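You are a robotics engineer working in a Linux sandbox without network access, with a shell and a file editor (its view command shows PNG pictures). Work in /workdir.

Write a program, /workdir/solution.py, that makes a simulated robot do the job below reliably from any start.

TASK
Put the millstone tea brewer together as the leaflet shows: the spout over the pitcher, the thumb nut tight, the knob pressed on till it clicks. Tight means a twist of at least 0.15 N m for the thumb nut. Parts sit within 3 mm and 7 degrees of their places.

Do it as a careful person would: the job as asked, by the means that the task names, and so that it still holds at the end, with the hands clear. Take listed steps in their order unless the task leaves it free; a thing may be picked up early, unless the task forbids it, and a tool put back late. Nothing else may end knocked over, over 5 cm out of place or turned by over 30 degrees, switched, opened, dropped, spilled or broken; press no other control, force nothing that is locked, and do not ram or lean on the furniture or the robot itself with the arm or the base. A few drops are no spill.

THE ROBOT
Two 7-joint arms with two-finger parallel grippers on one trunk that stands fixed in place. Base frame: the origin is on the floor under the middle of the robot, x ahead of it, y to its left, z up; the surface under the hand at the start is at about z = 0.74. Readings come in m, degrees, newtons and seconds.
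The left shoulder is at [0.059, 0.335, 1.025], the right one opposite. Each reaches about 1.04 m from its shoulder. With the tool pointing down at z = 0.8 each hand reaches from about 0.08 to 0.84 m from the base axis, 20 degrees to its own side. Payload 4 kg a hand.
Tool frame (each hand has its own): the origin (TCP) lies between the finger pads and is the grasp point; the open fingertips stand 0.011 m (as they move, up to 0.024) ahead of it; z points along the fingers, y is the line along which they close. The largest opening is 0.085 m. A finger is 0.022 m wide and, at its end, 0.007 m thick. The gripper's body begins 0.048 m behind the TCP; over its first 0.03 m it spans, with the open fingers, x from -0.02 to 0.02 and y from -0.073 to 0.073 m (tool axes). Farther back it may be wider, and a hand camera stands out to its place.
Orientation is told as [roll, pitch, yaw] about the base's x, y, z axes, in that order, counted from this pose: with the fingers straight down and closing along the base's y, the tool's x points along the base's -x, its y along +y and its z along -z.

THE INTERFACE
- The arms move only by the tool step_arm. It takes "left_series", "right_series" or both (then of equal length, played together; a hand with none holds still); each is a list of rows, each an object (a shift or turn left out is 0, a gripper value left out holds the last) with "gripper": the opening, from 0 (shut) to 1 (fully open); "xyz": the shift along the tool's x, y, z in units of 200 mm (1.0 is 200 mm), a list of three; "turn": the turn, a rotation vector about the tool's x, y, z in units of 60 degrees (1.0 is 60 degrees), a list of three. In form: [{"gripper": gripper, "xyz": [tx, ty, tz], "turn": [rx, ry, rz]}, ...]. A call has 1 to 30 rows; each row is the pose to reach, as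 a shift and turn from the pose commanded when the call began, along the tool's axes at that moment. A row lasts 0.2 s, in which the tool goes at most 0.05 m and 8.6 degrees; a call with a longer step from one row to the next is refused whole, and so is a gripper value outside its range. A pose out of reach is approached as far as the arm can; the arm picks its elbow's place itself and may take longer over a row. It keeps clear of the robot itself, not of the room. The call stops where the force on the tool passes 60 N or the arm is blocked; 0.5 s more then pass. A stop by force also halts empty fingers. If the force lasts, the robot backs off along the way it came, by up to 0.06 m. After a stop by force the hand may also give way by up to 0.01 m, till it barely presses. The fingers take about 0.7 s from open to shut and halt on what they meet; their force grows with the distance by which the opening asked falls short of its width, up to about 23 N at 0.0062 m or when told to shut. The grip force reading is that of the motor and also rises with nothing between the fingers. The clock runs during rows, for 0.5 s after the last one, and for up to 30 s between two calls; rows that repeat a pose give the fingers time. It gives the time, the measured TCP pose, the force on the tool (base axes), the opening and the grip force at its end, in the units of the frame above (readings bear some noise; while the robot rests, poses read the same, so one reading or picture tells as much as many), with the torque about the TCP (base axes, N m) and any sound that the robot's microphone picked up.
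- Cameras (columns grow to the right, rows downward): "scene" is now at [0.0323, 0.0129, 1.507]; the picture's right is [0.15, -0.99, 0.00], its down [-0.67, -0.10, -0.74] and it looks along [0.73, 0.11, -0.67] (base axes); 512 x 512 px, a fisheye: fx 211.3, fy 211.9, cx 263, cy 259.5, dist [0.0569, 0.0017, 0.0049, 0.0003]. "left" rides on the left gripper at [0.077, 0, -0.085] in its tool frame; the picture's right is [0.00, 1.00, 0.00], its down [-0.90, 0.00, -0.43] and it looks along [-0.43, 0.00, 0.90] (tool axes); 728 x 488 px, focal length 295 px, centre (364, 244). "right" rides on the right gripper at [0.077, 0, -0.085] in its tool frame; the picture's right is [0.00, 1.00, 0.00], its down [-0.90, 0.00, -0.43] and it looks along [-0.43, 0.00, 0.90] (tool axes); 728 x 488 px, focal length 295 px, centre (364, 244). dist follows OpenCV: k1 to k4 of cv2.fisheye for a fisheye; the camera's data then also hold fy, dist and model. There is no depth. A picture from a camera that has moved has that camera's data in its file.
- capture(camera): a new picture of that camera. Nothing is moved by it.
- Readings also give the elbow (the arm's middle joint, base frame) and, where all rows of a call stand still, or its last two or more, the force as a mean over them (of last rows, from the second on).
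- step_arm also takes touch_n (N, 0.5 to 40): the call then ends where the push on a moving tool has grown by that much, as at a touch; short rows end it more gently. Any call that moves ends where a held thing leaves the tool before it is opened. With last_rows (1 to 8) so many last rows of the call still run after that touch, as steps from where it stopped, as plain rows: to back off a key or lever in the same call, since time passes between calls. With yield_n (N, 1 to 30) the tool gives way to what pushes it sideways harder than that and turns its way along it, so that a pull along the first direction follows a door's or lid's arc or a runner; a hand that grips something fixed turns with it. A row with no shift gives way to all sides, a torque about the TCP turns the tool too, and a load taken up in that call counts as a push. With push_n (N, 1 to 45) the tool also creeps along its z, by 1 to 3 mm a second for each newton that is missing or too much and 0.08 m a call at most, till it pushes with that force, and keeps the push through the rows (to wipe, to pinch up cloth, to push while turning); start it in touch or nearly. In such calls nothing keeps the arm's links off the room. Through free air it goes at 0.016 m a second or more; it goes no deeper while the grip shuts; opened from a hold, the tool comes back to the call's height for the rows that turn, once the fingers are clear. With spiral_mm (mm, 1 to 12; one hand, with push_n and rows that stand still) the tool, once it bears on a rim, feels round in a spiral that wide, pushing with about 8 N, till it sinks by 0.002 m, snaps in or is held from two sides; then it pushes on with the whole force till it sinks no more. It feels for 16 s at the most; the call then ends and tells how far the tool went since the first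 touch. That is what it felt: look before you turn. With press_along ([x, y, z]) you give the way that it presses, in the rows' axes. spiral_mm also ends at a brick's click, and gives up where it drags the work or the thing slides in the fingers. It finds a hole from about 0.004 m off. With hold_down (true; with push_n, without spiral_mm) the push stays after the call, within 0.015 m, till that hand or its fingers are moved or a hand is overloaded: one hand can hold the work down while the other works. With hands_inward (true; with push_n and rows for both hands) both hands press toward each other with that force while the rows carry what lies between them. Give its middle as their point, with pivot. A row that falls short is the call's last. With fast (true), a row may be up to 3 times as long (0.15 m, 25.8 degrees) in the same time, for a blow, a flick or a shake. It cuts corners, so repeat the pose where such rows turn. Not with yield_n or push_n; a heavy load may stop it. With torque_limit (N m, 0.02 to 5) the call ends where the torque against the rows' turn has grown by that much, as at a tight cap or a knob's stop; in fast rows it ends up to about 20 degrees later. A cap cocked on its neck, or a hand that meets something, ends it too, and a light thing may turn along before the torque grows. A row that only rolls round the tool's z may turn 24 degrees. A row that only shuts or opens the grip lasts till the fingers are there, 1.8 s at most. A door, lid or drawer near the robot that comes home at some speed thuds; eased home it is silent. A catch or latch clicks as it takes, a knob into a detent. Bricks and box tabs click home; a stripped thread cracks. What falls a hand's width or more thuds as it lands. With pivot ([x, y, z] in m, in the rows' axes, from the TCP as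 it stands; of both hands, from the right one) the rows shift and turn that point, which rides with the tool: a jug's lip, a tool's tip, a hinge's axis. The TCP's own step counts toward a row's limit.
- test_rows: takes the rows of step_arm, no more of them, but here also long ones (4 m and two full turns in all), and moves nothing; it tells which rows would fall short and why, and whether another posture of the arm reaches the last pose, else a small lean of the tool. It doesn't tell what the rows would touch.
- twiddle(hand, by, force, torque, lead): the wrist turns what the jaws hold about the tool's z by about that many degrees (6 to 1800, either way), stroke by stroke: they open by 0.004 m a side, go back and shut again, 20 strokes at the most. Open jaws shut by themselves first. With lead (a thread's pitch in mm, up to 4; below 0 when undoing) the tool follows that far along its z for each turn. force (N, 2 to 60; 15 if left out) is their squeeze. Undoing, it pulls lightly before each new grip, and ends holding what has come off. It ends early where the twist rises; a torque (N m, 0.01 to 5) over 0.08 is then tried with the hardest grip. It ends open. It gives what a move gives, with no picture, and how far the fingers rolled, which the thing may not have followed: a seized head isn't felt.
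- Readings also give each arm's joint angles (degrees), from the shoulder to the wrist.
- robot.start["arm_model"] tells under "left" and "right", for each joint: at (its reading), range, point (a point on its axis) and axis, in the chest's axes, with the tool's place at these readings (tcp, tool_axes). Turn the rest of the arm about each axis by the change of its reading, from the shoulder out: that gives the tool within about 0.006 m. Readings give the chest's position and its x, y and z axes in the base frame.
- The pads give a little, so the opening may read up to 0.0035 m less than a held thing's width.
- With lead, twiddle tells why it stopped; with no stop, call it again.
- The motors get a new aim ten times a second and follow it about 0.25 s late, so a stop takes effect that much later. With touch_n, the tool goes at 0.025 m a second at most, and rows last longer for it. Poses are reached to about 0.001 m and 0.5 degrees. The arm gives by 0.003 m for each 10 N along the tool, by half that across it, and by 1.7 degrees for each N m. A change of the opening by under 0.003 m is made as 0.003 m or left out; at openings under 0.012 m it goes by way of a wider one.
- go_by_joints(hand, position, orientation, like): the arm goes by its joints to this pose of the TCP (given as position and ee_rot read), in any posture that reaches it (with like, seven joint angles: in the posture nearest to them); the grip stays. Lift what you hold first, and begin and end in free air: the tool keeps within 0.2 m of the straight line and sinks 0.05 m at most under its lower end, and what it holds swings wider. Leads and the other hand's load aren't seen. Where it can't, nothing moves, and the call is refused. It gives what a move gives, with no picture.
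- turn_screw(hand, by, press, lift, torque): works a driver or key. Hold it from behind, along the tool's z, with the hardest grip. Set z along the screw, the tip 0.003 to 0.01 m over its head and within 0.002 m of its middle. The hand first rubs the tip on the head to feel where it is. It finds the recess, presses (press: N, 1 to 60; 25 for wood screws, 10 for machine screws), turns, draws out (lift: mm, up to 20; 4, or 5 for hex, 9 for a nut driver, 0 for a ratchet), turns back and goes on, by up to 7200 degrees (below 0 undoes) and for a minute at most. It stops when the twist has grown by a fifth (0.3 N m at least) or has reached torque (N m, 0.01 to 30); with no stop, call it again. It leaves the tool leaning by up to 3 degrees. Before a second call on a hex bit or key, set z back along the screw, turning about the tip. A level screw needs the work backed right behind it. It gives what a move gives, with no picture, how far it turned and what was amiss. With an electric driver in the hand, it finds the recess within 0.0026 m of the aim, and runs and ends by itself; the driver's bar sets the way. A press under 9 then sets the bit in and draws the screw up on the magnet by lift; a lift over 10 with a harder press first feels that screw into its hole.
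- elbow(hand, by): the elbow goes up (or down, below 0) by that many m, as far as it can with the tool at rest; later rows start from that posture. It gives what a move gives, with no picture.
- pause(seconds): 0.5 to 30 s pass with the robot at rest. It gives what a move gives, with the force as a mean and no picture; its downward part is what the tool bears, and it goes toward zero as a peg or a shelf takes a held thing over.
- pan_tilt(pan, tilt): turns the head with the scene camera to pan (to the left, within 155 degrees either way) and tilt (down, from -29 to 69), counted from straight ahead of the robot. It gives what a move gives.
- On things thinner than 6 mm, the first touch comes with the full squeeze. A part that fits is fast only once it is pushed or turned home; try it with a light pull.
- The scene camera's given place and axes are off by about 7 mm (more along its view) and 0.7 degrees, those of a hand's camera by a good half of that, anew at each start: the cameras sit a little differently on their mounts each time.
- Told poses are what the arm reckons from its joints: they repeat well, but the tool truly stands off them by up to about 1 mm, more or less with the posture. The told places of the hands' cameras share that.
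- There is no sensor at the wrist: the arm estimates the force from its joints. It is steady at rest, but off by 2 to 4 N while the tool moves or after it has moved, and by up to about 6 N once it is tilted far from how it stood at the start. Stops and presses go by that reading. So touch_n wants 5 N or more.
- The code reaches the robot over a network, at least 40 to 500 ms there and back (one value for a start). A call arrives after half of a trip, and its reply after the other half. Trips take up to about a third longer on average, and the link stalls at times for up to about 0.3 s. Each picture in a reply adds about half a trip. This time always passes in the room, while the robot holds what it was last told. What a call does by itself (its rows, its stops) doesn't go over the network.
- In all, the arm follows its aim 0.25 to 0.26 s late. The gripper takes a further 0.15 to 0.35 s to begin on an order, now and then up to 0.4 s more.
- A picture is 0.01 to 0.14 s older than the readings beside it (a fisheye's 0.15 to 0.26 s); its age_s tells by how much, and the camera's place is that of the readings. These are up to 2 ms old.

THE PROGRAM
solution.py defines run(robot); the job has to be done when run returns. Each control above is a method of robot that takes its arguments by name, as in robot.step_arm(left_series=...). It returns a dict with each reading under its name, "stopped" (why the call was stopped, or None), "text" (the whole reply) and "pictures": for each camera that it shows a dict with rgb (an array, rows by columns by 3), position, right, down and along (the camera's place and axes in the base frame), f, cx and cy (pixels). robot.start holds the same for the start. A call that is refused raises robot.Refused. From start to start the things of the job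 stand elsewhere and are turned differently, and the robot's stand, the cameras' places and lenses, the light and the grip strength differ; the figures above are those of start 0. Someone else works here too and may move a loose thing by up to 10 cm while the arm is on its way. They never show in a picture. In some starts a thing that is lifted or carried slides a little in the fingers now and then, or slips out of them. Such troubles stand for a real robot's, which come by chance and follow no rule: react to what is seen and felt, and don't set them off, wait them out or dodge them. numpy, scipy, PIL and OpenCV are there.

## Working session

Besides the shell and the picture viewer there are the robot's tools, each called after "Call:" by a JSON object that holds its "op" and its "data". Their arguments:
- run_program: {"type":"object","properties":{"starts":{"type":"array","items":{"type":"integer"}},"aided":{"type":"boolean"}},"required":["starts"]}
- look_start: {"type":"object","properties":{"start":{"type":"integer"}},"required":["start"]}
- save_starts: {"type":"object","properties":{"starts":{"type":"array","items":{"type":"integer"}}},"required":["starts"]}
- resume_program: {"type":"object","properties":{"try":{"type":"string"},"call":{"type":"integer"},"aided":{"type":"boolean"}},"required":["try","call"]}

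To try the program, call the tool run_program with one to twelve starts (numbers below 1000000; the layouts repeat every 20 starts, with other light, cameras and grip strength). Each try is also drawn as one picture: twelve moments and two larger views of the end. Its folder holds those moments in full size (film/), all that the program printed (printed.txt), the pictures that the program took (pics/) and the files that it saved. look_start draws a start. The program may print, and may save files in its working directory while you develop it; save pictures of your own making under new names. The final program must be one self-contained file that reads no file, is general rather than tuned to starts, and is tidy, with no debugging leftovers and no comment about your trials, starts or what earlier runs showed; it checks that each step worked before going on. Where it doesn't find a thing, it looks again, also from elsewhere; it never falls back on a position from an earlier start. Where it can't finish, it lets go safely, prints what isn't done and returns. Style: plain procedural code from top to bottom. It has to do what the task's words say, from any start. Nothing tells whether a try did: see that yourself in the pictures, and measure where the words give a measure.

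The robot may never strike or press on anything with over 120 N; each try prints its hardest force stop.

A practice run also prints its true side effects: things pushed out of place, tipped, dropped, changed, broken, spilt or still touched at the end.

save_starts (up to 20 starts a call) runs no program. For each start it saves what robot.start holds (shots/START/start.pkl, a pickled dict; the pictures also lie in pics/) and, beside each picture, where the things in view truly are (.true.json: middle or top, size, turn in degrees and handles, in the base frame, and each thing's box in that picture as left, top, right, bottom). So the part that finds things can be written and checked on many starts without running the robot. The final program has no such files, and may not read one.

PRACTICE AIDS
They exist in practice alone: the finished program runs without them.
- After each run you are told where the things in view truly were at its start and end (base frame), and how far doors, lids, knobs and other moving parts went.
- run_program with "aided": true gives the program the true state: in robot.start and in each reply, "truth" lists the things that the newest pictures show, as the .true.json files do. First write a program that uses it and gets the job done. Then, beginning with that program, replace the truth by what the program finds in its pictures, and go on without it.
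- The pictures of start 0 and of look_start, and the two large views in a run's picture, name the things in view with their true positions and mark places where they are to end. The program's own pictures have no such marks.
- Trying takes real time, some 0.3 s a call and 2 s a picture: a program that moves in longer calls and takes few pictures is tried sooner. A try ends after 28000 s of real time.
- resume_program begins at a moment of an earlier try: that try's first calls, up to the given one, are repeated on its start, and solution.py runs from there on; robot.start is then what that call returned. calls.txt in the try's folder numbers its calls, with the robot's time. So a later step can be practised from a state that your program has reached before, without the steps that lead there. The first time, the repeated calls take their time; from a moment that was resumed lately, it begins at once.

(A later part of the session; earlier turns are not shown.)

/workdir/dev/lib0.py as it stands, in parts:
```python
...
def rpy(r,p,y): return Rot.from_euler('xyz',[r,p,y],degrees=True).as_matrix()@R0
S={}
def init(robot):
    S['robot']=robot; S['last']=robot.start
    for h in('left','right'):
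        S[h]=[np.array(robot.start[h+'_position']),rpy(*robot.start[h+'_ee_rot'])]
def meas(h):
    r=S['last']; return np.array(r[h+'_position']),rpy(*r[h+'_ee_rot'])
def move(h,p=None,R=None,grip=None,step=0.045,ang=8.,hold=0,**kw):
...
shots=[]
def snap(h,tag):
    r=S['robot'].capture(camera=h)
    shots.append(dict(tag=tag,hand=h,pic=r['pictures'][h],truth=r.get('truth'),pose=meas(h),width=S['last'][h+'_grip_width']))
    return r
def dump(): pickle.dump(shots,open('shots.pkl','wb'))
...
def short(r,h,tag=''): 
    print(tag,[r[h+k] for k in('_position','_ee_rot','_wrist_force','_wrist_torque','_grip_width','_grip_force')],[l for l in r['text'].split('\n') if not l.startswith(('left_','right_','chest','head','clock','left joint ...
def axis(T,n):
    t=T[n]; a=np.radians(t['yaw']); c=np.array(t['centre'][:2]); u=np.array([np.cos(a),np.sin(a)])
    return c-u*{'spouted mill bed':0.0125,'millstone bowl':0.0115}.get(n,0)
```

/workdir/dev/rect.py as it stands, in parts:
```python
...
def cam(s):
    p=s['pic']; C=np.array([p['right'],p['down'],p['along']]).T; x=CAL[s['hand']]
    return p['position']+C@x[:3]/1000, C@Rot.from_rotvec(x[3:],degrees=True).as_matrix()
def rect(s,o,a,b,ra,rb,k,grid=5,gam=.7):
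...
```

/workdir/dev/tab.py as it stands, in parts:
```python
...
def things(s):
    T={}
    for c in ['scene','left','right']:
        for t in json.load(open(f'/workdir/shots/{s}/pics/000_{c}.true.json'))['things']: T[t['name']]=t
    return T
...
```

View /workdir/pics/z.png

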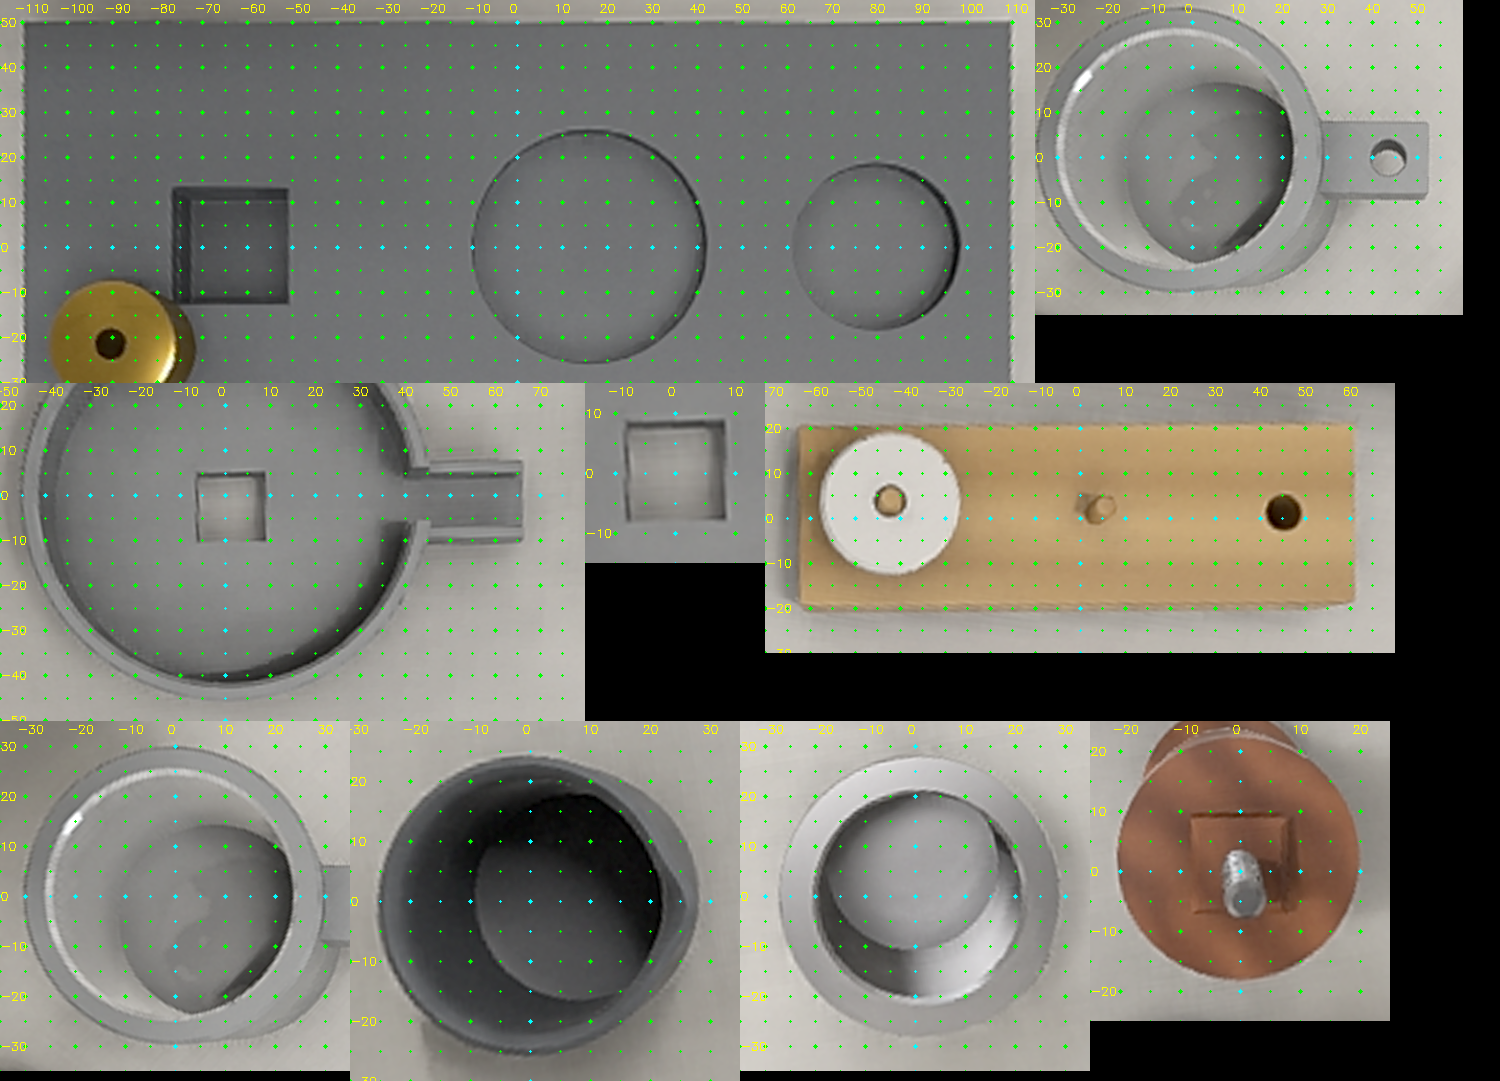

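```bash
cd /workdir; mkdir -p src; cat > src/10_shapes.py <<'E'
"""Puts the millstone tea brewer together, in the order of its leaflet.

Every part is found by fitting its shape to the edges in the hand cameras' pictures.
Lengths are in mm, angles in degrees, poses are 4 x 4 matrices in the robot's base frame.
"""
import cv2
import numpy as np
from scipy.spatial.transform import Rotation

TABLE = 740.0
HANDS = ("left", "right")


# ---------------------------------------------------------------- poses

def pose(x=0.0, y=0.0, z=0.0, yaw=0.0, pitch=0.0, roll=0.0):
    m = np.eye(4)
    m[:3, :3] = Rotation.from_euler("xyz", [roll, pitch, yaw], degrees=True).as_matrix()
    m[:3, 3] = x, y, z
    return m


def inverse(m):
    return np.linalg.inv(m)


def apply(m, points):
    return np.asarray(points, float) @ m[:3, :3].T + m[:3, 3]


def nudged(m, step):
    """The pose shifted by step[:3] and turned about its own origin by the rotation vector step[3:]."""
    out = m.copy()
    out[:3, :3] = Rotation.from_rotvec(step[3:], degrees=True).as_matrix() @ m[:3, :3]
    out[:3, 3] += step[:3]
    return out


def offset(a, b):
    """The step that nudges pose a onto pose b."""
    turn = Rotation.from_matrix(b[:3, :3] @ a[:3, :3].T).as_rotvec(degrees=True)
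    return np.r_[b[:3, 3] - a[:3, 3], turn]


def raised(m, by):
    return pose(z=by) @ m


def at_height(m, z):
    return raised(m, z - m[2, 3])


def yaw_of(m):
    return np.degrees(np.arctan2(-m[0, 1], m[1, 1]))


def tilt_of(m):
    return np.degrees(np.arccos(np.clip(m[2, 2], -1, 1)))


def apart(a, b):
    return np.linalg.norm(a[:2, 3] - b[:2, 3])


def wrap(angle, period=360.0):
    return (angle + period / 2) % period - period / 2


def unit(v):
    return v / np.maximum(np.linalg.norm(v, axis=-1, keepdims=True), 1e-9)


# ---------------------------------------------------------------- the parts' shapes

# A shape stands on z = 0. It is a profile (r, z) turned about z, plus boxes (x0, x1, y0, y1, z0, z1),
# less pockets (boxes) and bores (x, r, z0, z1). "period" is the turn after which it looks the same.
SOCKET_X, PITCHER_X, CUP_X, LUG_X = -64.0, 16.0, 80.0, 44.0
SHAPES = {
    "base": dict(colour="dark", period=360, boxes=[(-110, 110, -50, 50, 0, 18)],
                 pockets=[(SOCKET_X - 12.8, SOCKET_X + 12.8, -12.8, 12.8, 9, 18)],
                 bores=[(PITCHER_X, 26, 14, 18), (CUP_X, 18.5, 14, 18)]),
    "holder": dict(colour="brass", period=180, boxes=[(-62, 62, -20, 20, 0, 18)]),
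    "pillar": dict(colour="wood", period=90,
                   profile=[(0, 8), (21, 8), (21, 14), (17, 22), (18.5, 41), (17, 62), (20, 68), (20, 74),
                            (2.5, 74), (2.5, 94.5), (1.7, 96), (0, 96)],
                   boxes=[(-12, 12, -12, 12, 0, 8), (-7.5, 7.5, -7.5, 7.5, 74, 78)]),
    "pitcher": dict(colour="dark", period=360, lip=3.7,
                    profile=[(0, 0), (22, 0), (24, 2), (25, 9), (25, 20), (24, 35), (23.8, 42), (24.5, 48),
                             (22, 48), (22, 4), (0, 4)]),
    "cup": dict(colour="white", period=0,
                profile=[(0, 0), (12.5, 0), (13, 2), (17, 4), (20.5, 8.5), (22, 15), (22, 21), (24, 26.3),
                         (22.8, 28), (20.5, 27), (19, 20), (18, 11), (11, 5), (0, 5)]),
    "bed": dict(colour="grey", period=360,
                profile=[(0, 0), (44, 0), (45.3, 4), (45.3, 20), (41.5, 20), (41, 5), (0, 5)],
                boxes=[(43, 70, -9, 9, 0, 12)],
                pockets=[(-8.1, 8.1, -8.1, 8.1, 0, 5), (38, 70, -6, 6, 5, 20)]),
    "washer": dict(colour="white", period=0, profile=[(3.3, 0), (14.5, 0), (14.5, 5), (3.3, 5)]),
    "nut": dict(colour="brass", period=0, profile=[(3.2, 0), (12.7, 0), (12.7, 13), (3.2, 13)]),
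    "bowl": dict(colour="grey", period=360,
                 profile=[(0, 22), (16, 22), (16, 0), (30, 0), (29.6, 62), (25.5, 62), (24, 60), (24, 27), (0, 27)],
                 boxes=[(27, 53, -8.2, 8.2, 39, 53)], bores=[(LUG_X, 4, 39, 53)]),
    "basket": dict(colour="grey", period=0,
                   profile=[(0, 0), (23, 0), (23, 28), (28.3, 28), (28.3, 37), (21, 37), (21, 2), (0, 2)]),
    "lid": dict(colour="grey", period=0,
                profile=[(0, 0), (19.5, 0), (19.5, 7), (29, 7), (29, 16), (3, 16), (3, 24), (0, 24)]),
    "handle": dict(colour="wood", period=0,
                   profile=[(0, 0), (3.3, 0), (3.3, 13.3), (6.6, 13.3), (6.6, 17), (5.8, 20.5), (7.3, 43), (7, 50),
                            (4.5, 53), (0, 53)]),
    "knob": dict(colour="wood", period=0,
                 profile=[(0, 9), (3.3, 9), (3.3, 0), (7.7, 0), (7.7, 6), (10, 11), (9.7, 16), (6.5, 20), (0, 20)]),
}
RASTER = 8


def in_box(points, box):
    return np.all((points >= box[0::2]) & (points <= box[1::2]), axis=-1)


def in_solid(shape, points):
    solid = np.zeros(points.shape[:-1], bool)
    x, y, z = np.moveaxis(points, -1, 0)
    if "section" in shape:
        rows, cols = shape["section"].shape
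        row = np.clip(np.floor(z * RASTER).astype(int) + 1, 0, rows - 1)
        solid = shape["section"][row, np.minimum((np.hypot(x, y) * RASTER).astype(int), cols - 1)]
    for box in shape.get("boxes", ()):
        solid |= in_box(points, box)
    for box in shape.get("pockets", ()):
        solid &= ~in_box(points, box)
    for centre, radius, low, high in shape.get("bores", ()):
        solid &= ~((np.hypot(x - centre, y) < radius) & (z >= low) & (z <= high))
    return solid


def circle(radius, z, x=0.0):
    """Points and tangents round a level circle."""
    a = np.linspace(0, 2 * np.pi, 4 * int(max(5, radius)), endpoint=False)
    return np.c_[x + radius * np.cos(a), radius * np.sin(a), z + 0 * a, -np.sin(a), np.cos(a), 0 * a]


def corners(box):
    return np.array([(x, y, z) for x in box[0:2] for y in box[2:4] for z in box[4:6]], float)


def line(a, b):
    """Points and tangents along a straight edge, short of its ends."""
    length = np.linalg.norm(b - a)
    count = int(np.clip(length, 1, 50))
    points = a + np.linspace(0, 1, count + 2)[1:-1, None] * (b - a)
    return np.c_[points, np.tile((b - a) / length, (count, 1))]


def box_edges(box):
    c = corners(box)
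    return [line(c[i], c[i | bit]) for i in range(8) for bit in (1, 2, 4) if not i & bit]


def flank(profile):
    """Samples (r, z, normal r, normal z) of a turned surface, with a fan of normals at each soft bend."""
    samples, previous = [], None
    for a, b in zip(profile[:-1], profile[1:]):
        facing = np.arctan2(a[0] - b[0], b[1] - a[1])
        if previous is not None and 0 < facing - previous < 0.6:
            samples += [(*a, np.cos(t), np.sin(t)) for t in np.arange(previous, facing, 1.0 / max(a[0], 5))]
        count = int(np.ceil(np.linalg.norm(b - a) / 1.5))
        samples += [(*(a + (b - a) * (k + 0.5) / count), np.cos(facing), np.sin(facing)) for k in range(count)]
        previous = facing
    return np.array(samples)


def prepare_shape(shape):
    """Adds the section, the flank, the sharp convex edges and the bounds to a shape."""
    edges = [e for box in shape.get("boxes", []) + shape.get("pockets", []) for e in box_edges(box)]
    edges += [circle(r, z, x) for x, r, *heights in shape.get("bores", ()) for z in heights]
    if "profile" in shape:
        profile = np.array(shape["profile"], float)
        section = np.zeros((profile.max(0)[::-1] * RASTER + 4).astype(int), np.uint8)
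        cv2.fillPoly(section, [np.round(profile * RASTER + [0, 1]).astype(np.int32)], 1)
        shape.update(section=section > 0, flank=flank(profile))
        edges += [circle(r, z) for r, z in profile if r > 0]
    points, tangents = np.hsplit(np.vstack(edges), 2)
    u = unit(np.cross(tangents, [0.31, 0.47, 0.83]))
    a = np.linspace(0, 2 * np.pi, 48, endpoint=False)[:, None, None]
    around = np.cos(a) * u + np.sin(a) * np.cross(tangents, u)
    filled = in_solid(shape, points + 0.9 * around)
    sharp = (filled.mean(0) > 0.1) & (filled.mean(0) < 0.44)
    outward = -unit((around * filled[..., None]).sum(0))
    if "lip" in shape:
        points, ahead = (drawn_out(p, shape["lip"]) for p in (points, points + 0.1 * tangents))
        tangents = unit(ahead - points)
    shape.update(points=points[sharp], tangents=tangents[sharp], outward=outward[sharp], hull=points,
                 height=points[:, 2].max(), radius=np.hypot(points[:, 0], points[:, 1]).max())


def drawn_out(points, lip):
    """The points with the top rim drawn out to a pouring lip on the +x side."""
    bulge = lip * np.clip(1 - np.abs(np.arctan2(points[:, 1], points[:, 0])) / 0.5, 0, 1) ** 1.5
    bulge *= points[:, 2] > points[:, 2].max() - 1
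    return points + bulge[:, None] * unit(points * [1, 1, 0])


# ---------------------------------------------------------------- the gripper's shape

def reach_of_tips(width):
    """How far the fingertips stand ahead of the TCP at this opening."""
    return np.sqrt(57.15 ** 2 - (width / 2 - 4.9) ** 2) - 32.7


def finger_boxes(width):
    """Boxes round the pads, their carriers and the links, in the tool frame."""
    tip, y = reach_of_tips(width), width / 2
    one = [(-11.5, 11.5, y, y + 8, tip - 38, tip),
           (-9, 9, y + 7, y + 15, tip - 38, tip - 1),
           (-15, 15, y + 3, y + 30, tip - 58, tip - 31),
           (-20, 20, min(y, 12), max(y + 32, 62), -85, tip - 44)]
    return one + [(x0, x1, -y1, -y0, z0, z1) for x0, x1, y0, y1, z0, z1 in one]


PALM_BOXES = [(-38, 38, -45, 45, -150, -62), (-20, 20, -30, 30, -80, -48)]
WRIST_BOXES = [(30, 98, -24, 24, -118, -76), (-58, -30, -18, 18, -105, -65), (-48, 85, -50, 50, -165, -122),
               (-50, 50, -50, 50, -330, -150)]
E
cat > src/20_vision.py <<'E'


# ---------------------------------------------------------------- pictures

# What the program knows: the robot, its last readings, each camera's correction,
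# where the things are, and which parts have been put in place.
WORLD = {}


def make_view(picture, hand, tool, width):
    """A picture with its brightness and colour channels, its field of edge directions and its geometry."""
    rgb = np.asarray(picture["rgb"], np.float32)
    r, g, b = cv2.split(rgb)
    grey = cv2.GaussianBlur((r + 2 * g + b) / 4, (0, 0), 0.7)
    image = np.dstack([grey, cv2.GaussianBlur(np.dstack([r - g, (r + g) / 2 - b]) * 0.6, (0, 0), 1.0)])
    gx, gy = (cv2.Sobel(image, cv2.CV_32F, dx, 1 - dx, scale=0.125) for dx in (1, 0))
    field = ((gx + 1j * gy) ** 2).sum(2)
    power = np.abs(field)
    faint = np.maximum(2.5 * np.sqrt(np.median(power)), 0.8 + 0.012 * cv2.blur(grey, (7, 7)))
    told = np.eye(4)
    told[:3] = np.c_[picture["right"], picture["down"], picture["along"], 1000 * np.asarray(picture["position"])]
    told[:3, :3] = Rotation.from_matrix(told[:3, :3]).as_matrix()
    return dict(rgb=rgb, image=image, field=(field / (power + faint ** 2)).astype(np.complex64), faint=faint,
                told=told, hand=hand, tool=tool, width=width, f=picture["f"],
                centre=np.array([picture["cx"], picture["cy"]]) - 0.5)


def camera_of(view):
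    return view["told"] @ WORLD["mount"][view["hand"]]


def project(view, points):
    local = apply(inverse(camera_of(view)), points)
    return view["centre"] + view["f"] * local[..., :2] / np.maximum(local[..., 2:], 1.0)


def in_frame(view, pixels, margin=3):
    return np.all((pixels >= margin) & (pixels <= np.array(view["field"].shape[::-1]) - 1 - margin), axis=-1)


def sample(image, pixels):
    """The image's values at a two-dimensional array of pixel positions."""
    if np.iscomplexobj(image):
        return sample(image[..., None].view(np.float32), pixels).view(np.complex64)[..., 0]
    return cv2.remap(image, np.clip(pixels, -9, 9999).astype(np.float32), None, cv2.INTER_LINEAR)


def crossing(starts, end, box):
    """From where to where, as shares of the way, the lines from the starts to the end run through a box."""
    way = end - starts
    way[np.abs(way) < 1e-9] = 1e-9
    a, b = (np.array(box[0::2]) - starts) / way, (np.array(box[1::2]) - starts) / way
    return np.maximum(np.minimum(a, b).max(-1), 0), np.minimum(np.maximum(a, b).min(-1), 1)


def behind_hand(view, points):
    to_tool = inverse(view["tool"])
    starts, eye = apply(to_tool, points), apply(to_tool, camera_of(view)[:3, 3])
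    hidden = np.zeros(len(points), bool)
    for box in finger_boxes(view["width"]) + PALM_BOXES:
        enter, leave = crossing(starts, eye, np.add(box, [-1, 1, -1, 1, -1, 1]))
        hidden |= enter < leave
    return hidden


def behind_thing(view, points, name, where):
    shape, to_thing = SHAPES[name], inverse(where)
    starts, eye = apply(to_thing, points), apply(to_thing, camera_of(view)[:3, 3])
    enter, leave = crossing(starts, eye, np.c_[shape["hull"].min(0), shape["hull"].max(0)].ravel())
    hidden = enter < leave
    if hidden.any():
        shares = np.linspace(enter[hidden], leave[hidden], 40)[..., None]
        hidden[hidden] = in_solid(shape, starts[hidden] + shares * (eye - starts[hidden])).any(0)
    return hidden


def outline(view, name, where, others):
    """The points of a thing's edges and silhouette that the view shows, and their normals in the picture."""
    shape, camera = SHAPES[name], camera_of(view)
    eye = apply(inverse(where), camera[:3, 3])
    points, outward = shape["points"], shape["outward"]
    normals = np.cross(shape["tangents"], eye - points)
    if "flank" in shape:
        r, z, nr, nz = shape["flank"].T
        cosine = (nr * r - nz * (eye[2] - z)) / (nr * np.hypot(eye[0], eye[1]) + 1e-9)
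        r, z, nr, nz = np.tile(shape["flank"][np.abs(cosine) < 1].T, 2)
        half = np.arccos(cosine[np.abs(cosine) < 1])
        a = np.arctan2(eye[1], eye[0]) + np.r_[half, -half]
        facing = np.c_[nr * np.cos(a), nr * np.sin(a), nz]
        points = np.vstack([points, np.c_[r * np.cos(a), r * np.sin(a), z]])
        normals, outward = np.vstack([normals, facing]), np.vstack([outward, facing])
    normals = normals * np.sign((normals * outward).sum(1) + 1e-9)[:, None]
    points, lifted = apply(where, points), apply(where, points + 0.45 * outward)
    seen = in_frame(view, project(view, points)) & ~behind_hand(view, points)
    for other, place in {**others, name: where}.items():
        seen[seen] = ~behind_thing(view, lifted[seen], other, place)
    return points[seen], unit((normals[seen] @ where[:3, :3].T @ camera[:3, :3])[:, :2])


# ---------------------------------------------------------------- fitting shapes to pictures

def agreement(view, pixels, normals):
    """How well the picture's edges run along an outline, from -1 to 1 for each point."""
    return (sample(view["field"], pixels) * (normals[..., 0] - 1j * normals[..., 1]) ** 2).real


def support(views, name, where, others):
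    """The mean agreement along a thing's outline; 0 if too little of it is in view."""
    found = [np.zeros(10)]
    for view in views:
        points, normals = outline(view, name, where, others)
        if len(points):
            found.append(agreement(view, project(view, points)[None], normals)[0])
    return np.concatenate(found).mean()


def grid(a, b, reach, step):
    """Shifts along the directions a and b, within a circle."""
    u = np.arange(-int(reach / step), int(reach / step) + 1) * step
    return np.array([i * np.asarray(a) + j * np.asarray(b) for i in u for j in u if np.hypot(i, j) <= reach], float)


def level_grid(reach, step):
    return grid([1, 0, 0], [0, 1, 0], reach, step)


def search(views, name, guesses, shifts, others):
    """The best of the guessed poses, each tried with all the shifts, and its support."""
    best, best_score = guesses[0], -1.0
    for guess in guesses:
        total, count = np.zeros(len(shifts)), 10
        for view in views:
            points, normals = outline(view, name, guess, others)
            if len(points):
                total += agreement(view, project(view, points + shifts[:, None]), normals).sum(1)
                count += len(points)
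        if total.max() / count > best_score:
            best, best_score = pose(*shifts[total.argmax()]) @ guess, total.max() / count
    return best, best_score


def edge_offsets(view, pixels, normals, reach):
    """How far along each normal the nearest clear edge lies (pixels), and how much it counts."""
    steps = np.arange(-reach - 1, reach + 1.01, 0.5)
    across = pixels[:, None] + steps[:, None] * normals[:, None]
    along = (normals[:, ::-1] * [1, -1])[:, None]
    values = sum(sample(view["image"], across + k * along) for k in (-1, 0, 1)) / 3
    slope = np.linalg.norm(values[:, 2:] - values[:, :-2], axis=2)
    before, here, after, steps = slope[:, :-2], slope[:, 1:-1], slope[:, 2:], steps[2:-2]
    merit = np.sqrt(here) * ((here >= before) & (here > after)) * np.exp(-0.7 * (steps / reach) ** 2)
    pick = np.arange(len(pixels)), merit.argmax(1)
    before, here, after = before[pick], here[pick], after[pick]
    fine = np.clip(0.25 * (after - before) / np.maximum(2 * here - before - after, 1e-6), -0.25, 0.25)
    faint = sample(view["faint"], pixels[None])[0]
    return steps[pick[1]] + fine, (merit[pick] > 0) * here ** 2 / (here ** 2 + 4 * faint ** 2)


def edge_equations(view, points, normals, reach):
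    """Weighted edge offsets, and how each changes as its point moves (per mm, base axes)."""
    pixels = project(view, points)
    miss, weight = edge_offsets(view, pixels, normals, reach)
    weight = np.sqrt(weight) / (1 + (miss / (0.5 * reach)) ** 2)
    rates = np.stack([((project(view, points + 0.1 * e) - pixels) * normals).sum(1) / 0.1 for e in np.eye(3)], 1)
    return miss * weight, rates * weight[:, None]


def with_turns(rates, arms):
    return np.c_[rates, np.radians(np.cross(arms, rates))]


def refine(views, name, guess, slack, others, prior=None, axes=np.eye(3), reaches=(3, 2, 1.5)):
    """Fits a pose to the edges. slack is how far it may well differ from the prior along and about the axes."""
    where, prior = guess, guess if prior is None else prior
    stiffness = np.kron(np.eye(2), axes.T) * (2.0 / np.array(slack, float))[:, None]
    for reach in reaches:
        outlines = [(view, *outline(view, name, where, others)) for view in views]
        first = inverse(where)
        for _ in range(3):
            rows, misses = [stiffness], [stiffness @ offset(where, prior)]
            for view, points, normals in outlines:
                if len(points):
                    moved = apply(where @ first, points)
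                    miss, rates = edge_equations(view, moved, normals, reach)
                    rows.append(with_turns(rates, moved - where[:3, 3]))
                    misses.append(miss)
            where = nudged(where, np.linalg.lstsq(np.vstack(rows), np.concatenate(misses), rcond=None)[0])
    return where


def calibrate(hand, views, things):
    """Corrects how a hand's camera sits, so that the things stand at one place each in all its views."""
    names = list(things)
    size = 6 + 3 * len(names)
    stiffness = np.diag([0.5, 0.5, 0.5, 4, 4, 4] + [0.3] * (size - 6))
    for reach in (9, 6, 4, 3, 2, 1.5, 1.5):
        mount = WORLD["mount"][hand]
        rows, misses = [stiffness], [stiffness[:, :6] @ offset(mount, np.eye(4))]
        for view in views:
            for k, name in enumerate(names):
                points, normals = outline(view, name, things[name], things)
                if len(points) and (name == "base" or reach <= 2):
                    miss, rates = edge_equations(view, points, normals, reach)
                    row = np.zeros((len(points), size))
                    axes = view["told"][:3, :3]
                    row[:, :6] = -with_turns(rates @ axes, (points - camera_of(view)[:3, 3]) @ axes)
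                    row[:, 6 + 3 * k:9 + 3 * k] = with_turns(rates, points - things[name][:3, 3])[:, [0, 1, 5]]
                    rows.append(row)
                    misses.append(miss)
        step = np.linalg.lstsq(np.vstack(rows), np.concatenate(misses), rcond=None)[0]
        WORLD["mount"][hand] = nudged(mount, step[:6])
        for name, (x, y, turn) in zip(names, step[6:].reshape(-1, 3)):
            things[name] = nudged(things[name], [x, y, 0, 0, 0, turn])
E
cat > dev/h.py <<'E'
import glob,pickle,time,sys
for f in sorted(glob.glob('/workdir/src/*.py')): exec(compile(open(f).read(),f,'exec'))
np.set_printoptions(suppress=True,linewidth=200,precision=2)
for s in SHAPES.values(): prepare_shape(s)
WORLD['mount']={h:np.eye(4) for h in HANDS}
def truth_poses(T):
    out={}
    for t in T or []:
        n=t['name'].split()[-1]
        if t['name'] in('carton leaflet',) or 'size' not in t or n not in list(SHAPES)+['leaflet']: continue
        out[n]=pose(t['centre'][0]*1000,t['centre'][1]*1000,t['foot_top_z'][0]*1000,t['yaw'])@pose(x=-{'bed':12.4,'bowl':11.5}.get(n,0))
    return out
def shot_view(s):
    m=np.eye(4); m[:3,:3]=s['pose'][1]; m[:3,3]=s['pose'][0]*1000
    return make_view(s['pic'],s['hand'],m,s['width']*1000)
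def overlay(view,things,others={},k=3,size=None,pad=12):
    O=[(n,)+outline(view,n,w,{**others,**things}) for n,w in things.items()]
    px=np.vstack([project(view,apply(w,SHAPES[n]['hull'])) for n,w in things.items()])
    lo=np.clip(px.min(0)-pad,0,[700,460]).astype(int); hi=np.clip(px.max(0)+pad,lo+20,[728,488]).astype(int)
    if size: k=size/max(hi-lo)
    m=cv2.resize((255*(view['rgb'][lo[1]:hi[1],lo[0]:hi[0],::-1]/255)**.75).astype('u1'),None,fx=k,fy=k,interpolation=cv2.INTER_CUBIC)
    for n,P,N in O:
        if not len(P): continue
        p=project(view,P); a=agreement(view,p[None],N)[0]
        for q,g in zip(p,a): cv2.circle(m,tuple(np.round(((q-lo+.5)*k-.5)*8).astype(int).tolist()),6 if k>1.5 else 1,(0,255,0) if g>.4 else (0,0,255),-1,cv2.LINE_8,3)
    return m[::-1,::-1].copy()
def pack(ims,W=1500,name='z'):
    rows=[[]]
    for m in ims:
        if sum(q.shape[1] for q in rows[-1])+m.shape[1]>W: rows.append([])
        rows[-1].append(m)
    out=[]
    for r in rows:
        o=np.zeros((max(q.shape[0] for q in r),W,3),'u1'); x=0
        for q in r: o[:q.shape[0],x:x+q.shape[1]]=q; x+=q.shape[1]
        out.append(o)
    cv2.imwrite(f'/workdir/pics/{name}.png',np.vstack(out))
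E
cat > dev/t2.py <<'E'
from h import *
L=pickle.load(open('runs/007_start17/shots.pkl','rb'))
T=truth_poses([t for s in L for t in s['truth']]); T.pop('leaflet')
for h in HANDS:
    V=[shot_view(s) for s in L if s['hand']==h]
    for sub in (V[:5:2]+V[7:10:2],V):
      for th in ({'base':T['base']},dict(T)):
        WORLD['mount'][h]=np.eye(4); t=time.time()
        calibrate(h,sub,th); print(h,offset(np.eye(4),WORLD['mount'][h]),offset(T['base'],th['base']),time.time()-t)
pickle.dump(WORLD['mount'],open('dev/m17.pkl','wb'))
L=pickle.load(open('runs/006_start17/shots.pkl','rb'))
ims=[]
for s in L[6:18]:
    n=s['tag'].split()[-1]; v=shot_view(s); t=time.time()
    w=refine([v],n,T[n],[5,5,.3,.1,.1,10],T)
    print(n,offset(T[n],w),round(support([v],n,w,T),2),round(time.time()-t,2))
    ims.append(overlay(v,{n:w},T,size=370))
pack(ims)
E
python3 dev/t2.py
```

```text
left [-1.69 -0.49 -4.5  -0.18 -0.39 -0.68] [0.46 0.52 0.   0.   0.   0.05] 0.08997011184692383
left [-1.9  -0.97 -4.53 -0.28 -0.36 -0.65] [0.49 0.51 0.   0.   0.   0.03] 1.029200792312622
left [-2.27 -0.33 -4.55 -0.18 -0.32 -0.55] [ 0.52  0.39  0.    0.    0.   -0.03] 0.21114087104797363
left [-1.98 -0.4  -4.55 -0.19 -0.36 -0.56] [ 0.5   0.4   0.    0.    0.   -0.03] 2.6688690185546875
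right [ 0.93  0.45  1.4   0.08  0.05 -0.  ] [-0.76  0.17  0.    0.    0.   -0.03] 0.08748483657836914
right [ 1.05  0.31  1.42  0.07  0.02 -0.  ] [-0.71  0.16  0.    0.    0.   -0.03] 1.0691306591033936
right [ 1.11  0.31  1.34  0.08  0.02 -0.01] [-0.63  0.18  0.    0.    0.   -0.04] 0.20107579231262207
right [ 1.08  0.26  1.56  0.08  0.02 -0.02] [-0.68  0.08  0.    0.    0.   -0.03] 2.4396727085113525
lid [ 0.22  0.93  0.01 -0.   -0.    0.01] 0.62 0.01
bowl [ 0.69  0.34  0.15  0.01  0.   -0.05] 0.77 0.03
cup [ 0.47  0.42 -0.03 -0.    0.   -0.02] 0.87 0.01
basket [-0.16  0.77 -0.01  0.   -0.   -1.92] 0.69 0.01
handle [ 0.11 -0.09 -0.   -0.    0.    0.  ] 0.72 0.01
washer [ 0.7   0.34 -0.02  0.   -0.   -1.29] 0.87 0.01
nut [ 0.31  0.29  0.03  0.   -0.   -1.09] 0.86 0.01
knob [ 0.44  1.43  0.01 -0.   -0.    0.  ] 0.59 0.01
pitcher [ 0.09  0.05  0.04 -0.    0.    1.99] 0.77 0.01
pillar [-0.09 -0.24  0.05  0.    0.01  1.96] 0.53 0.02
bed [ 0.15 -0.12  0.13  0.01 -0.01  0.99] 0.72 0.02
base [ 0.42  0.18 -0.07 -0.   -0.01 -0.05] 0.92 0.02
```

View /workdir/pics/z.png

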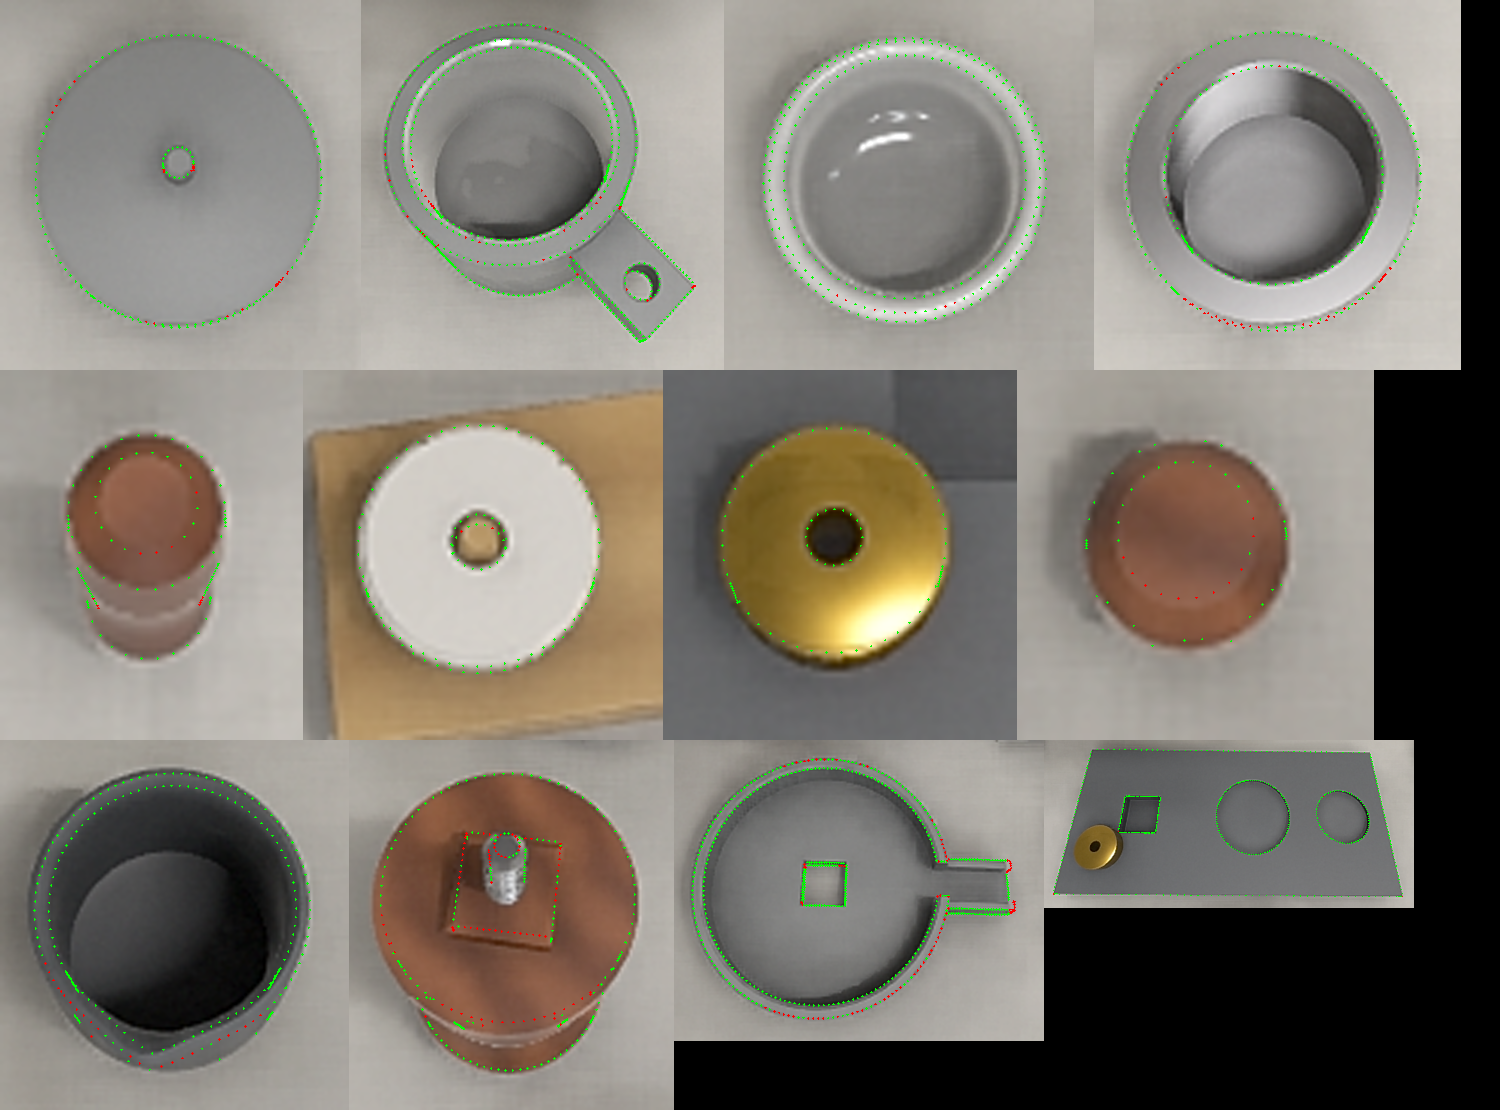

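```bash
cd /workdir; cat > dev/t3.py <<'E'
from h import *
WORLD['mount']=pickle.load(open('dev/m17.pkl','rb'))
L=pickle.load(open('runs/006_start17/shots.pkl','rb'))[:6]
V=[shot_view(s) for s in L]
sift=cv2.SIFT_create(); F=[sift.detectAndCompute(s['pic']['rgb'],None) for s in L]
X=[]
def PM(v): return np.array([[295,0,363.5],[0,295,243.5],[0,0,1]])@inverse(camera_of(v))[:3]
for i in range(6):
  for j in range(i):
    for a,b in cv2.BFMatcher().knnMatch(F[i][1],F[j][1],k=2):
        p,q=np.array(F[i][0][a.queryIdx].pt),np.array(F[j][0][a.trainIdx].pt)
        if a.distance<.6*b.distance and np.linalg.norm(p-q)>20:
            x=cv2.triangulatePoints(PM(V[i]),PM(V[j]),p,q).ravel(); x=x[:3]/x[3]
            if np.linalg.norm(project(V[i],x)-p)<1 and 640<x[0]<800: X.append(x)
X=np.array(X)
for _ in range(4):
    A=np.c_[np.ones(len(X)),X[:,1]-155,X[:,2]-740]; c=np.linalg.lstsq(A,X[:,0],rcond=None)[0]; r=A@c-X[:,0]; X=X[abs(r)<2.5*r.std()]
print(c,len(X),np.degrees(np.arctan(c[2])))
a=np.arctan(c[2]); U,W=np.meshgrid(np.arange(-225,225,.5),np.arange(330,-15,-.5))
P=np.dstack([c[0]+W*np.sin(a),155-U,740+W*np.cos(a)])
acc=0;n=1e-6
for v in V:
    p=project(v,P); ok=(in_frame(v,p)&(p[...,1]<285))[...,None]; acc=acc+sample(v['rgb'],p)*ok; n=n+ok
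m=(acc/n)[...,::-1].astype('u1').copy()
for u in range(-220,225,20): cv2.putText(m,str(u),((u+225)*2,10),0,.33,(0,0,255)); cv2.line(m,((u+225)*2,0),((u+225)*2,20),(0,0,255))
for u in range(0,330,20): cv2.putText(m,str(u),(0,(330-u)*2),0,.33,(0,0,255)); cv2.line(m,(0,(330-u)*2),(25,(330-u)*2),(0,0,255))
cv2.imwrite('pics/z.png',m)
E
python3 dev/t3.py
cat dev/lib0.py > solution.py; cat >> solution.py <<'E'
def run(robot):
    init(robot)
    T={t['name']:t for t in robot.start['truth']}
    r=move('right',[0.25,-0.55,1.09],rpy(0,0,-90)); short(r,'right'); h='left'
    for n in ['millstone lid','millstone bowl','brewer cup','infuser basket','crank handle','nylon washer','thumb nut','lid knob','brewer pitcher','brewer pillar','spouted mill bed','brewer base']:
        c=axis(T,n); move(h,[*c,0.9],rpy(0,0,0)); r=snap(h,n)
        T.update({t['name']:t for t in r['truth']}); c=axis(T,n)
        z=max(T[n]['foot_top_z'][1]+0.02,0.81 if n in('thumb nut','lid knob','brewer base') else 0.82)
        for yaw in ((-35,30,90) if n in('lid knob','brewer pitcher') else (0,100,200)):
            move(h,[*c,0.9],rpy(0,0,yaw))
            r=move(h,[*c,z],rpy(0,0,yaw),step=.02); a=meas(h); snap(h,n)
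            if n in('thumb nut','brewer base'):
                b=[]
                for k in range(2): S['last']=robot.pause(seconds=.5); b.append(S['last'][h+'_position']+S['last'][h+'_ee_rot'])
                print(np.round([*c,z],4),r[h+'_position']+r[h+'_ee_rot'],b)
            move(h,[*c,0.9])
        move(h,R=rpy(0,0,90))
    for d in [.0003,.0003,-.0005,.001,.001,-.002,.0002,.0002]:
        p,R=meas(h); r=robot.step_arm(left_series=[{'xyz':list(R.T@[d,d,0]/.2)}]*2); S['last']=r; print(d,np.round((meas(h)[0]-p)*1000,1))
    print(robot.test_rows(left_series=[{'turn':[0,0,2]},{'turn':[0,0,4]},{'xyz':[2,0,0]}]))
    print(robot.test_rows(left_series=[{'turn':[0,0,1]}]))
    dump()
E
```

```text
[656.11   0.     0.31] 514 17.333061504853013
```

Call:
{"op": "run_program", "data": {"starts": [17], "aided": true}}

```text
start 17: the program ran to its end; ended at 306 s after 203 calls; force stops 0; side effects: none; picture: runs/010_start17/film.png
truly, at the start (base frame, m): brewer base middle [0.515, 0.155, 0.749], turned -90.0 degrees; brewer pillar middle [0.489, 0.366, 0.788], turned 82.0 degrees; brewer pitcher middle [0.575, 0.344, 0.764], turned 171.0 degrees; brewer cup middle [0.56, -0.033, 0.754], turned 95.0 degrees; spouted mill bed middle [0.402, 0.326, 0.75], turned -92.0 degrees; nylon washer middle [0.411, 0.22, 0.768], turned 98.0 degrees; millstone bowl middle [0.551, -0.13, 0.771], turned -136.0 degrees; crank handle middle [0.372, -0.037, 0.766], turned 174.0 degrees; infuser basket middle [0.443, -0.037, 0.758], turned 81.0 degrees; millstone lid middle [0.449, -0.144, 0.752], turned -176.0 degrees; thumb nut middle [0.492, 0.239, 0.764], turned 163.0 degrees; lid knob middle [0.607, 0.265, 0.75], turned -50.0 degrees; oolong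 packet middle [0.485, -0.27, 0.757], turned -86.0 degrees; boxed caddy middle [0.585, -0.27, 0.76], turned -86.0 degrees; boxed cup pair middle [0.385, -0.27, 0.759], turned -90.0 degrees; brewer leaflet middle [0.725, 0.155, 0.886], turned -90.0 degrees
truly, at the end (base frame, m): brewer base middle [0.515, 0.155, 0.749], turned -90.0 degrees; brewer pillar middle [0.489, 0.366, 0.788], turned 82.0 degrees; brewer pitcher middle [0.575, 0.344, 0.764], turned 171.0 degrees; brewer cup middle [0.56, -0.033, 0.754], turned 95.0 degrees; spouted mill bed middle [0.402, 0.326, 0.75], turned -92.0 degrees; nylon washer middle [0.411, 0.22, 0.768], turned 98.0 degrees; millstone bowl middle [0.551, -0.13, 0.771], turned -136.0 degrees; infuser basket middle [0.443, -0.037, 0.758], turned 81.0 degrees; millstone lid middle [0.449, -0.144, 0.752], turned -176.0 degrees; thumb nut middle [0.492, 0.239, 0.764], turned 163.0 degrees; lid knob middle [0.607, 0.265, 0.75], turned -50.0 degrees; parts holder middle [0.417, 0.178, 0.757], turned -82.0 degrees; brewer leaflet middle [0.725, 0.155, 0.886], turned -90.0 degrees; shipping carton back bottom flap middle [0.401, -0.615, 0.751], turned to 0.0 degrees (shut 90.0, open 0.0); shipping carton front bottom flap middle [0.401, -0.475, 0.742], turned to 0.0 degrees (shut 90.0, open 0.0); shipping carton left bottom flap middle [0.405, -0.445, 0.748], turned to 0.0 degrees (shut 90.0, open 0.0)
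truly, parts that move: shipping carton back bottom flap turns from 90 (shut) to 0 (open) degrees: 0 at the start, 0 to 0 on the way, 0 at the end; shipping carton front bottom flap turns from 90 (shut) to 0 (open) degrees: 0 at the start, 0 to 0 on the way, 0 at the end; shipping carton left wall turns from 90 (shut) to 0 (open) degrees: 2 at the start, 2 to 2 on the way, 2 at the end; shipping carton left bottom flap turns from 90 (shut) to 0 (open) degrees: 0 at the start, 0 to 0 on the way, 0 at the end
', 'truth': [{'name': 'brewer base', 'centre': [0.515, 0.155, 0.749], 'size': [0.22, 0.1, 0.018], 'yaw': -90.0, 'tilt': 0, 'foot_top_z': [0.74, 0.758]}, {'name': 'brewer pillar', 'centre': [0.489, 0.366, 0.788], 'size': [0.042, 0.042, 0.096], 'yaw': 82.0, 'tilt': 0, 'foot_top_z': [0.74, 0.836]}, {'name': 'brewer pitcher', 'centre': [0.575, 0.344, 0.764], 'size': [0.05, 0.05, 0.048], 'yaw': 171.0, 'tilt': 0, 'foot_top_z': [0.74, 0.788]}, {'name': 'brewer cup', 'centre': [0.56, -0.033, 0.754], 'size': [0.048, 0.048, 0.028], 'yaw': 95.0, 'tilt': 0, 'foot_top_z': [0.74, 0.768]}, {'name': 'spouted mill bed', 'centre': [0.402, 0.326, 0.75], 'size': [0.116, 0.091, 0.02], 'yaw': -92.0, 'tilt': 0, 'foot_top_z': [0.74, 0.76]}, {'name': 'nylon washer', 'centre': [0.411, 0.22, 0.768], 'size': [0.029, 0.029, 0.005], 'yaw': 98.0, 'tilt': 0, 'foot_top_z': [0.766, 0.771]}, {'name': 'millstone bowl', 'centre': [0.551, -0.13, 0.771], 'size': [0.083, 0.06, 0.062], 'yaw': -136.0, 'tilt': 0, 'foot_top_z': [0.74, 0.802]}, {'name': 'crank handle', 'centre': [0.372, -0.037, 0.766], 'size': [0.015, 0.015, 0.053], 'yaw': 174.0, 'tilt': 0, 'foot_top_z': [0.74, 0.793]}, {'name': 'infuser basket', 'centre': [0.443, -0.037, 0.758], 'size': [0.057, 0.057, 0.037], 'yaw': 81.0, 'tilt': 0, 'foot_top_z':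 [0.74, 0.777]}, {'name': 'millstone lid', 'centre': [0.449, -0.144, 0.752], 'size': [0.058, 0.058, 0.024], 'yaw': -176.0, 'tilt': 0, 'foot_top_z': [0.74, 0.764]}, {'name': 'thumb nut', 'centre': [0.492, 0.239, 0.764], 'size': [0.026, 0.026, 0.013], 'yaw': 163.0, 'tilt': 0, 'foot_top_z': [0.758, 0.771]}, {'name': 'lid knob', 'centre': [0.607, 0.265, 0.75], 'size': [0.02, 0.02, 0.02], 'yaw': -50.0, 'tilt': 0, 'foot_top_z': [0.74, 0.76]}, {'name': 'parts holder', 'centre': [0.417, 0.178, 0.757], 'size': [0.124, 0.04, 0.034], 'yaw': -82.0, 'tilt': 0, 'foot_top_z': [0.74, 0.774]}, {'name': 'brewer leaflet', 'centre': [0.725, 0.155, 0.886], 'size': [0.42, 0.131, 0.292], 'yaw': -90.0, 'tilt': 0, 'foot_top_z': [0.74, 1.032]}, {'name': 'shipping carton back bottom flap', 'centre': [0.401, -0.615, 0.751], 'handles': [[0.374, -0.647, 0.751]], 'moves': 'turns', 'axis': [0.0, -1.0, 0.0], 'pivot': [0.437, -0.615, 0.751], 'now': 0.0, 'shut_open': [90.0, 0.0]}, {'name': 'shipping carton front bottom flap', 'centre': [0.401, -0.475, 0.742], 'handles': [[0.374, -0.443, 0.742]], 'moves': 'turns', 'axis': [0.0, 1.0, 0.0], 'pivot': [0.437, -0.475, 0.742], 'now': 0.0, 'shut_open': [90.0, 0.0]}], 'pictures': {}}
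```

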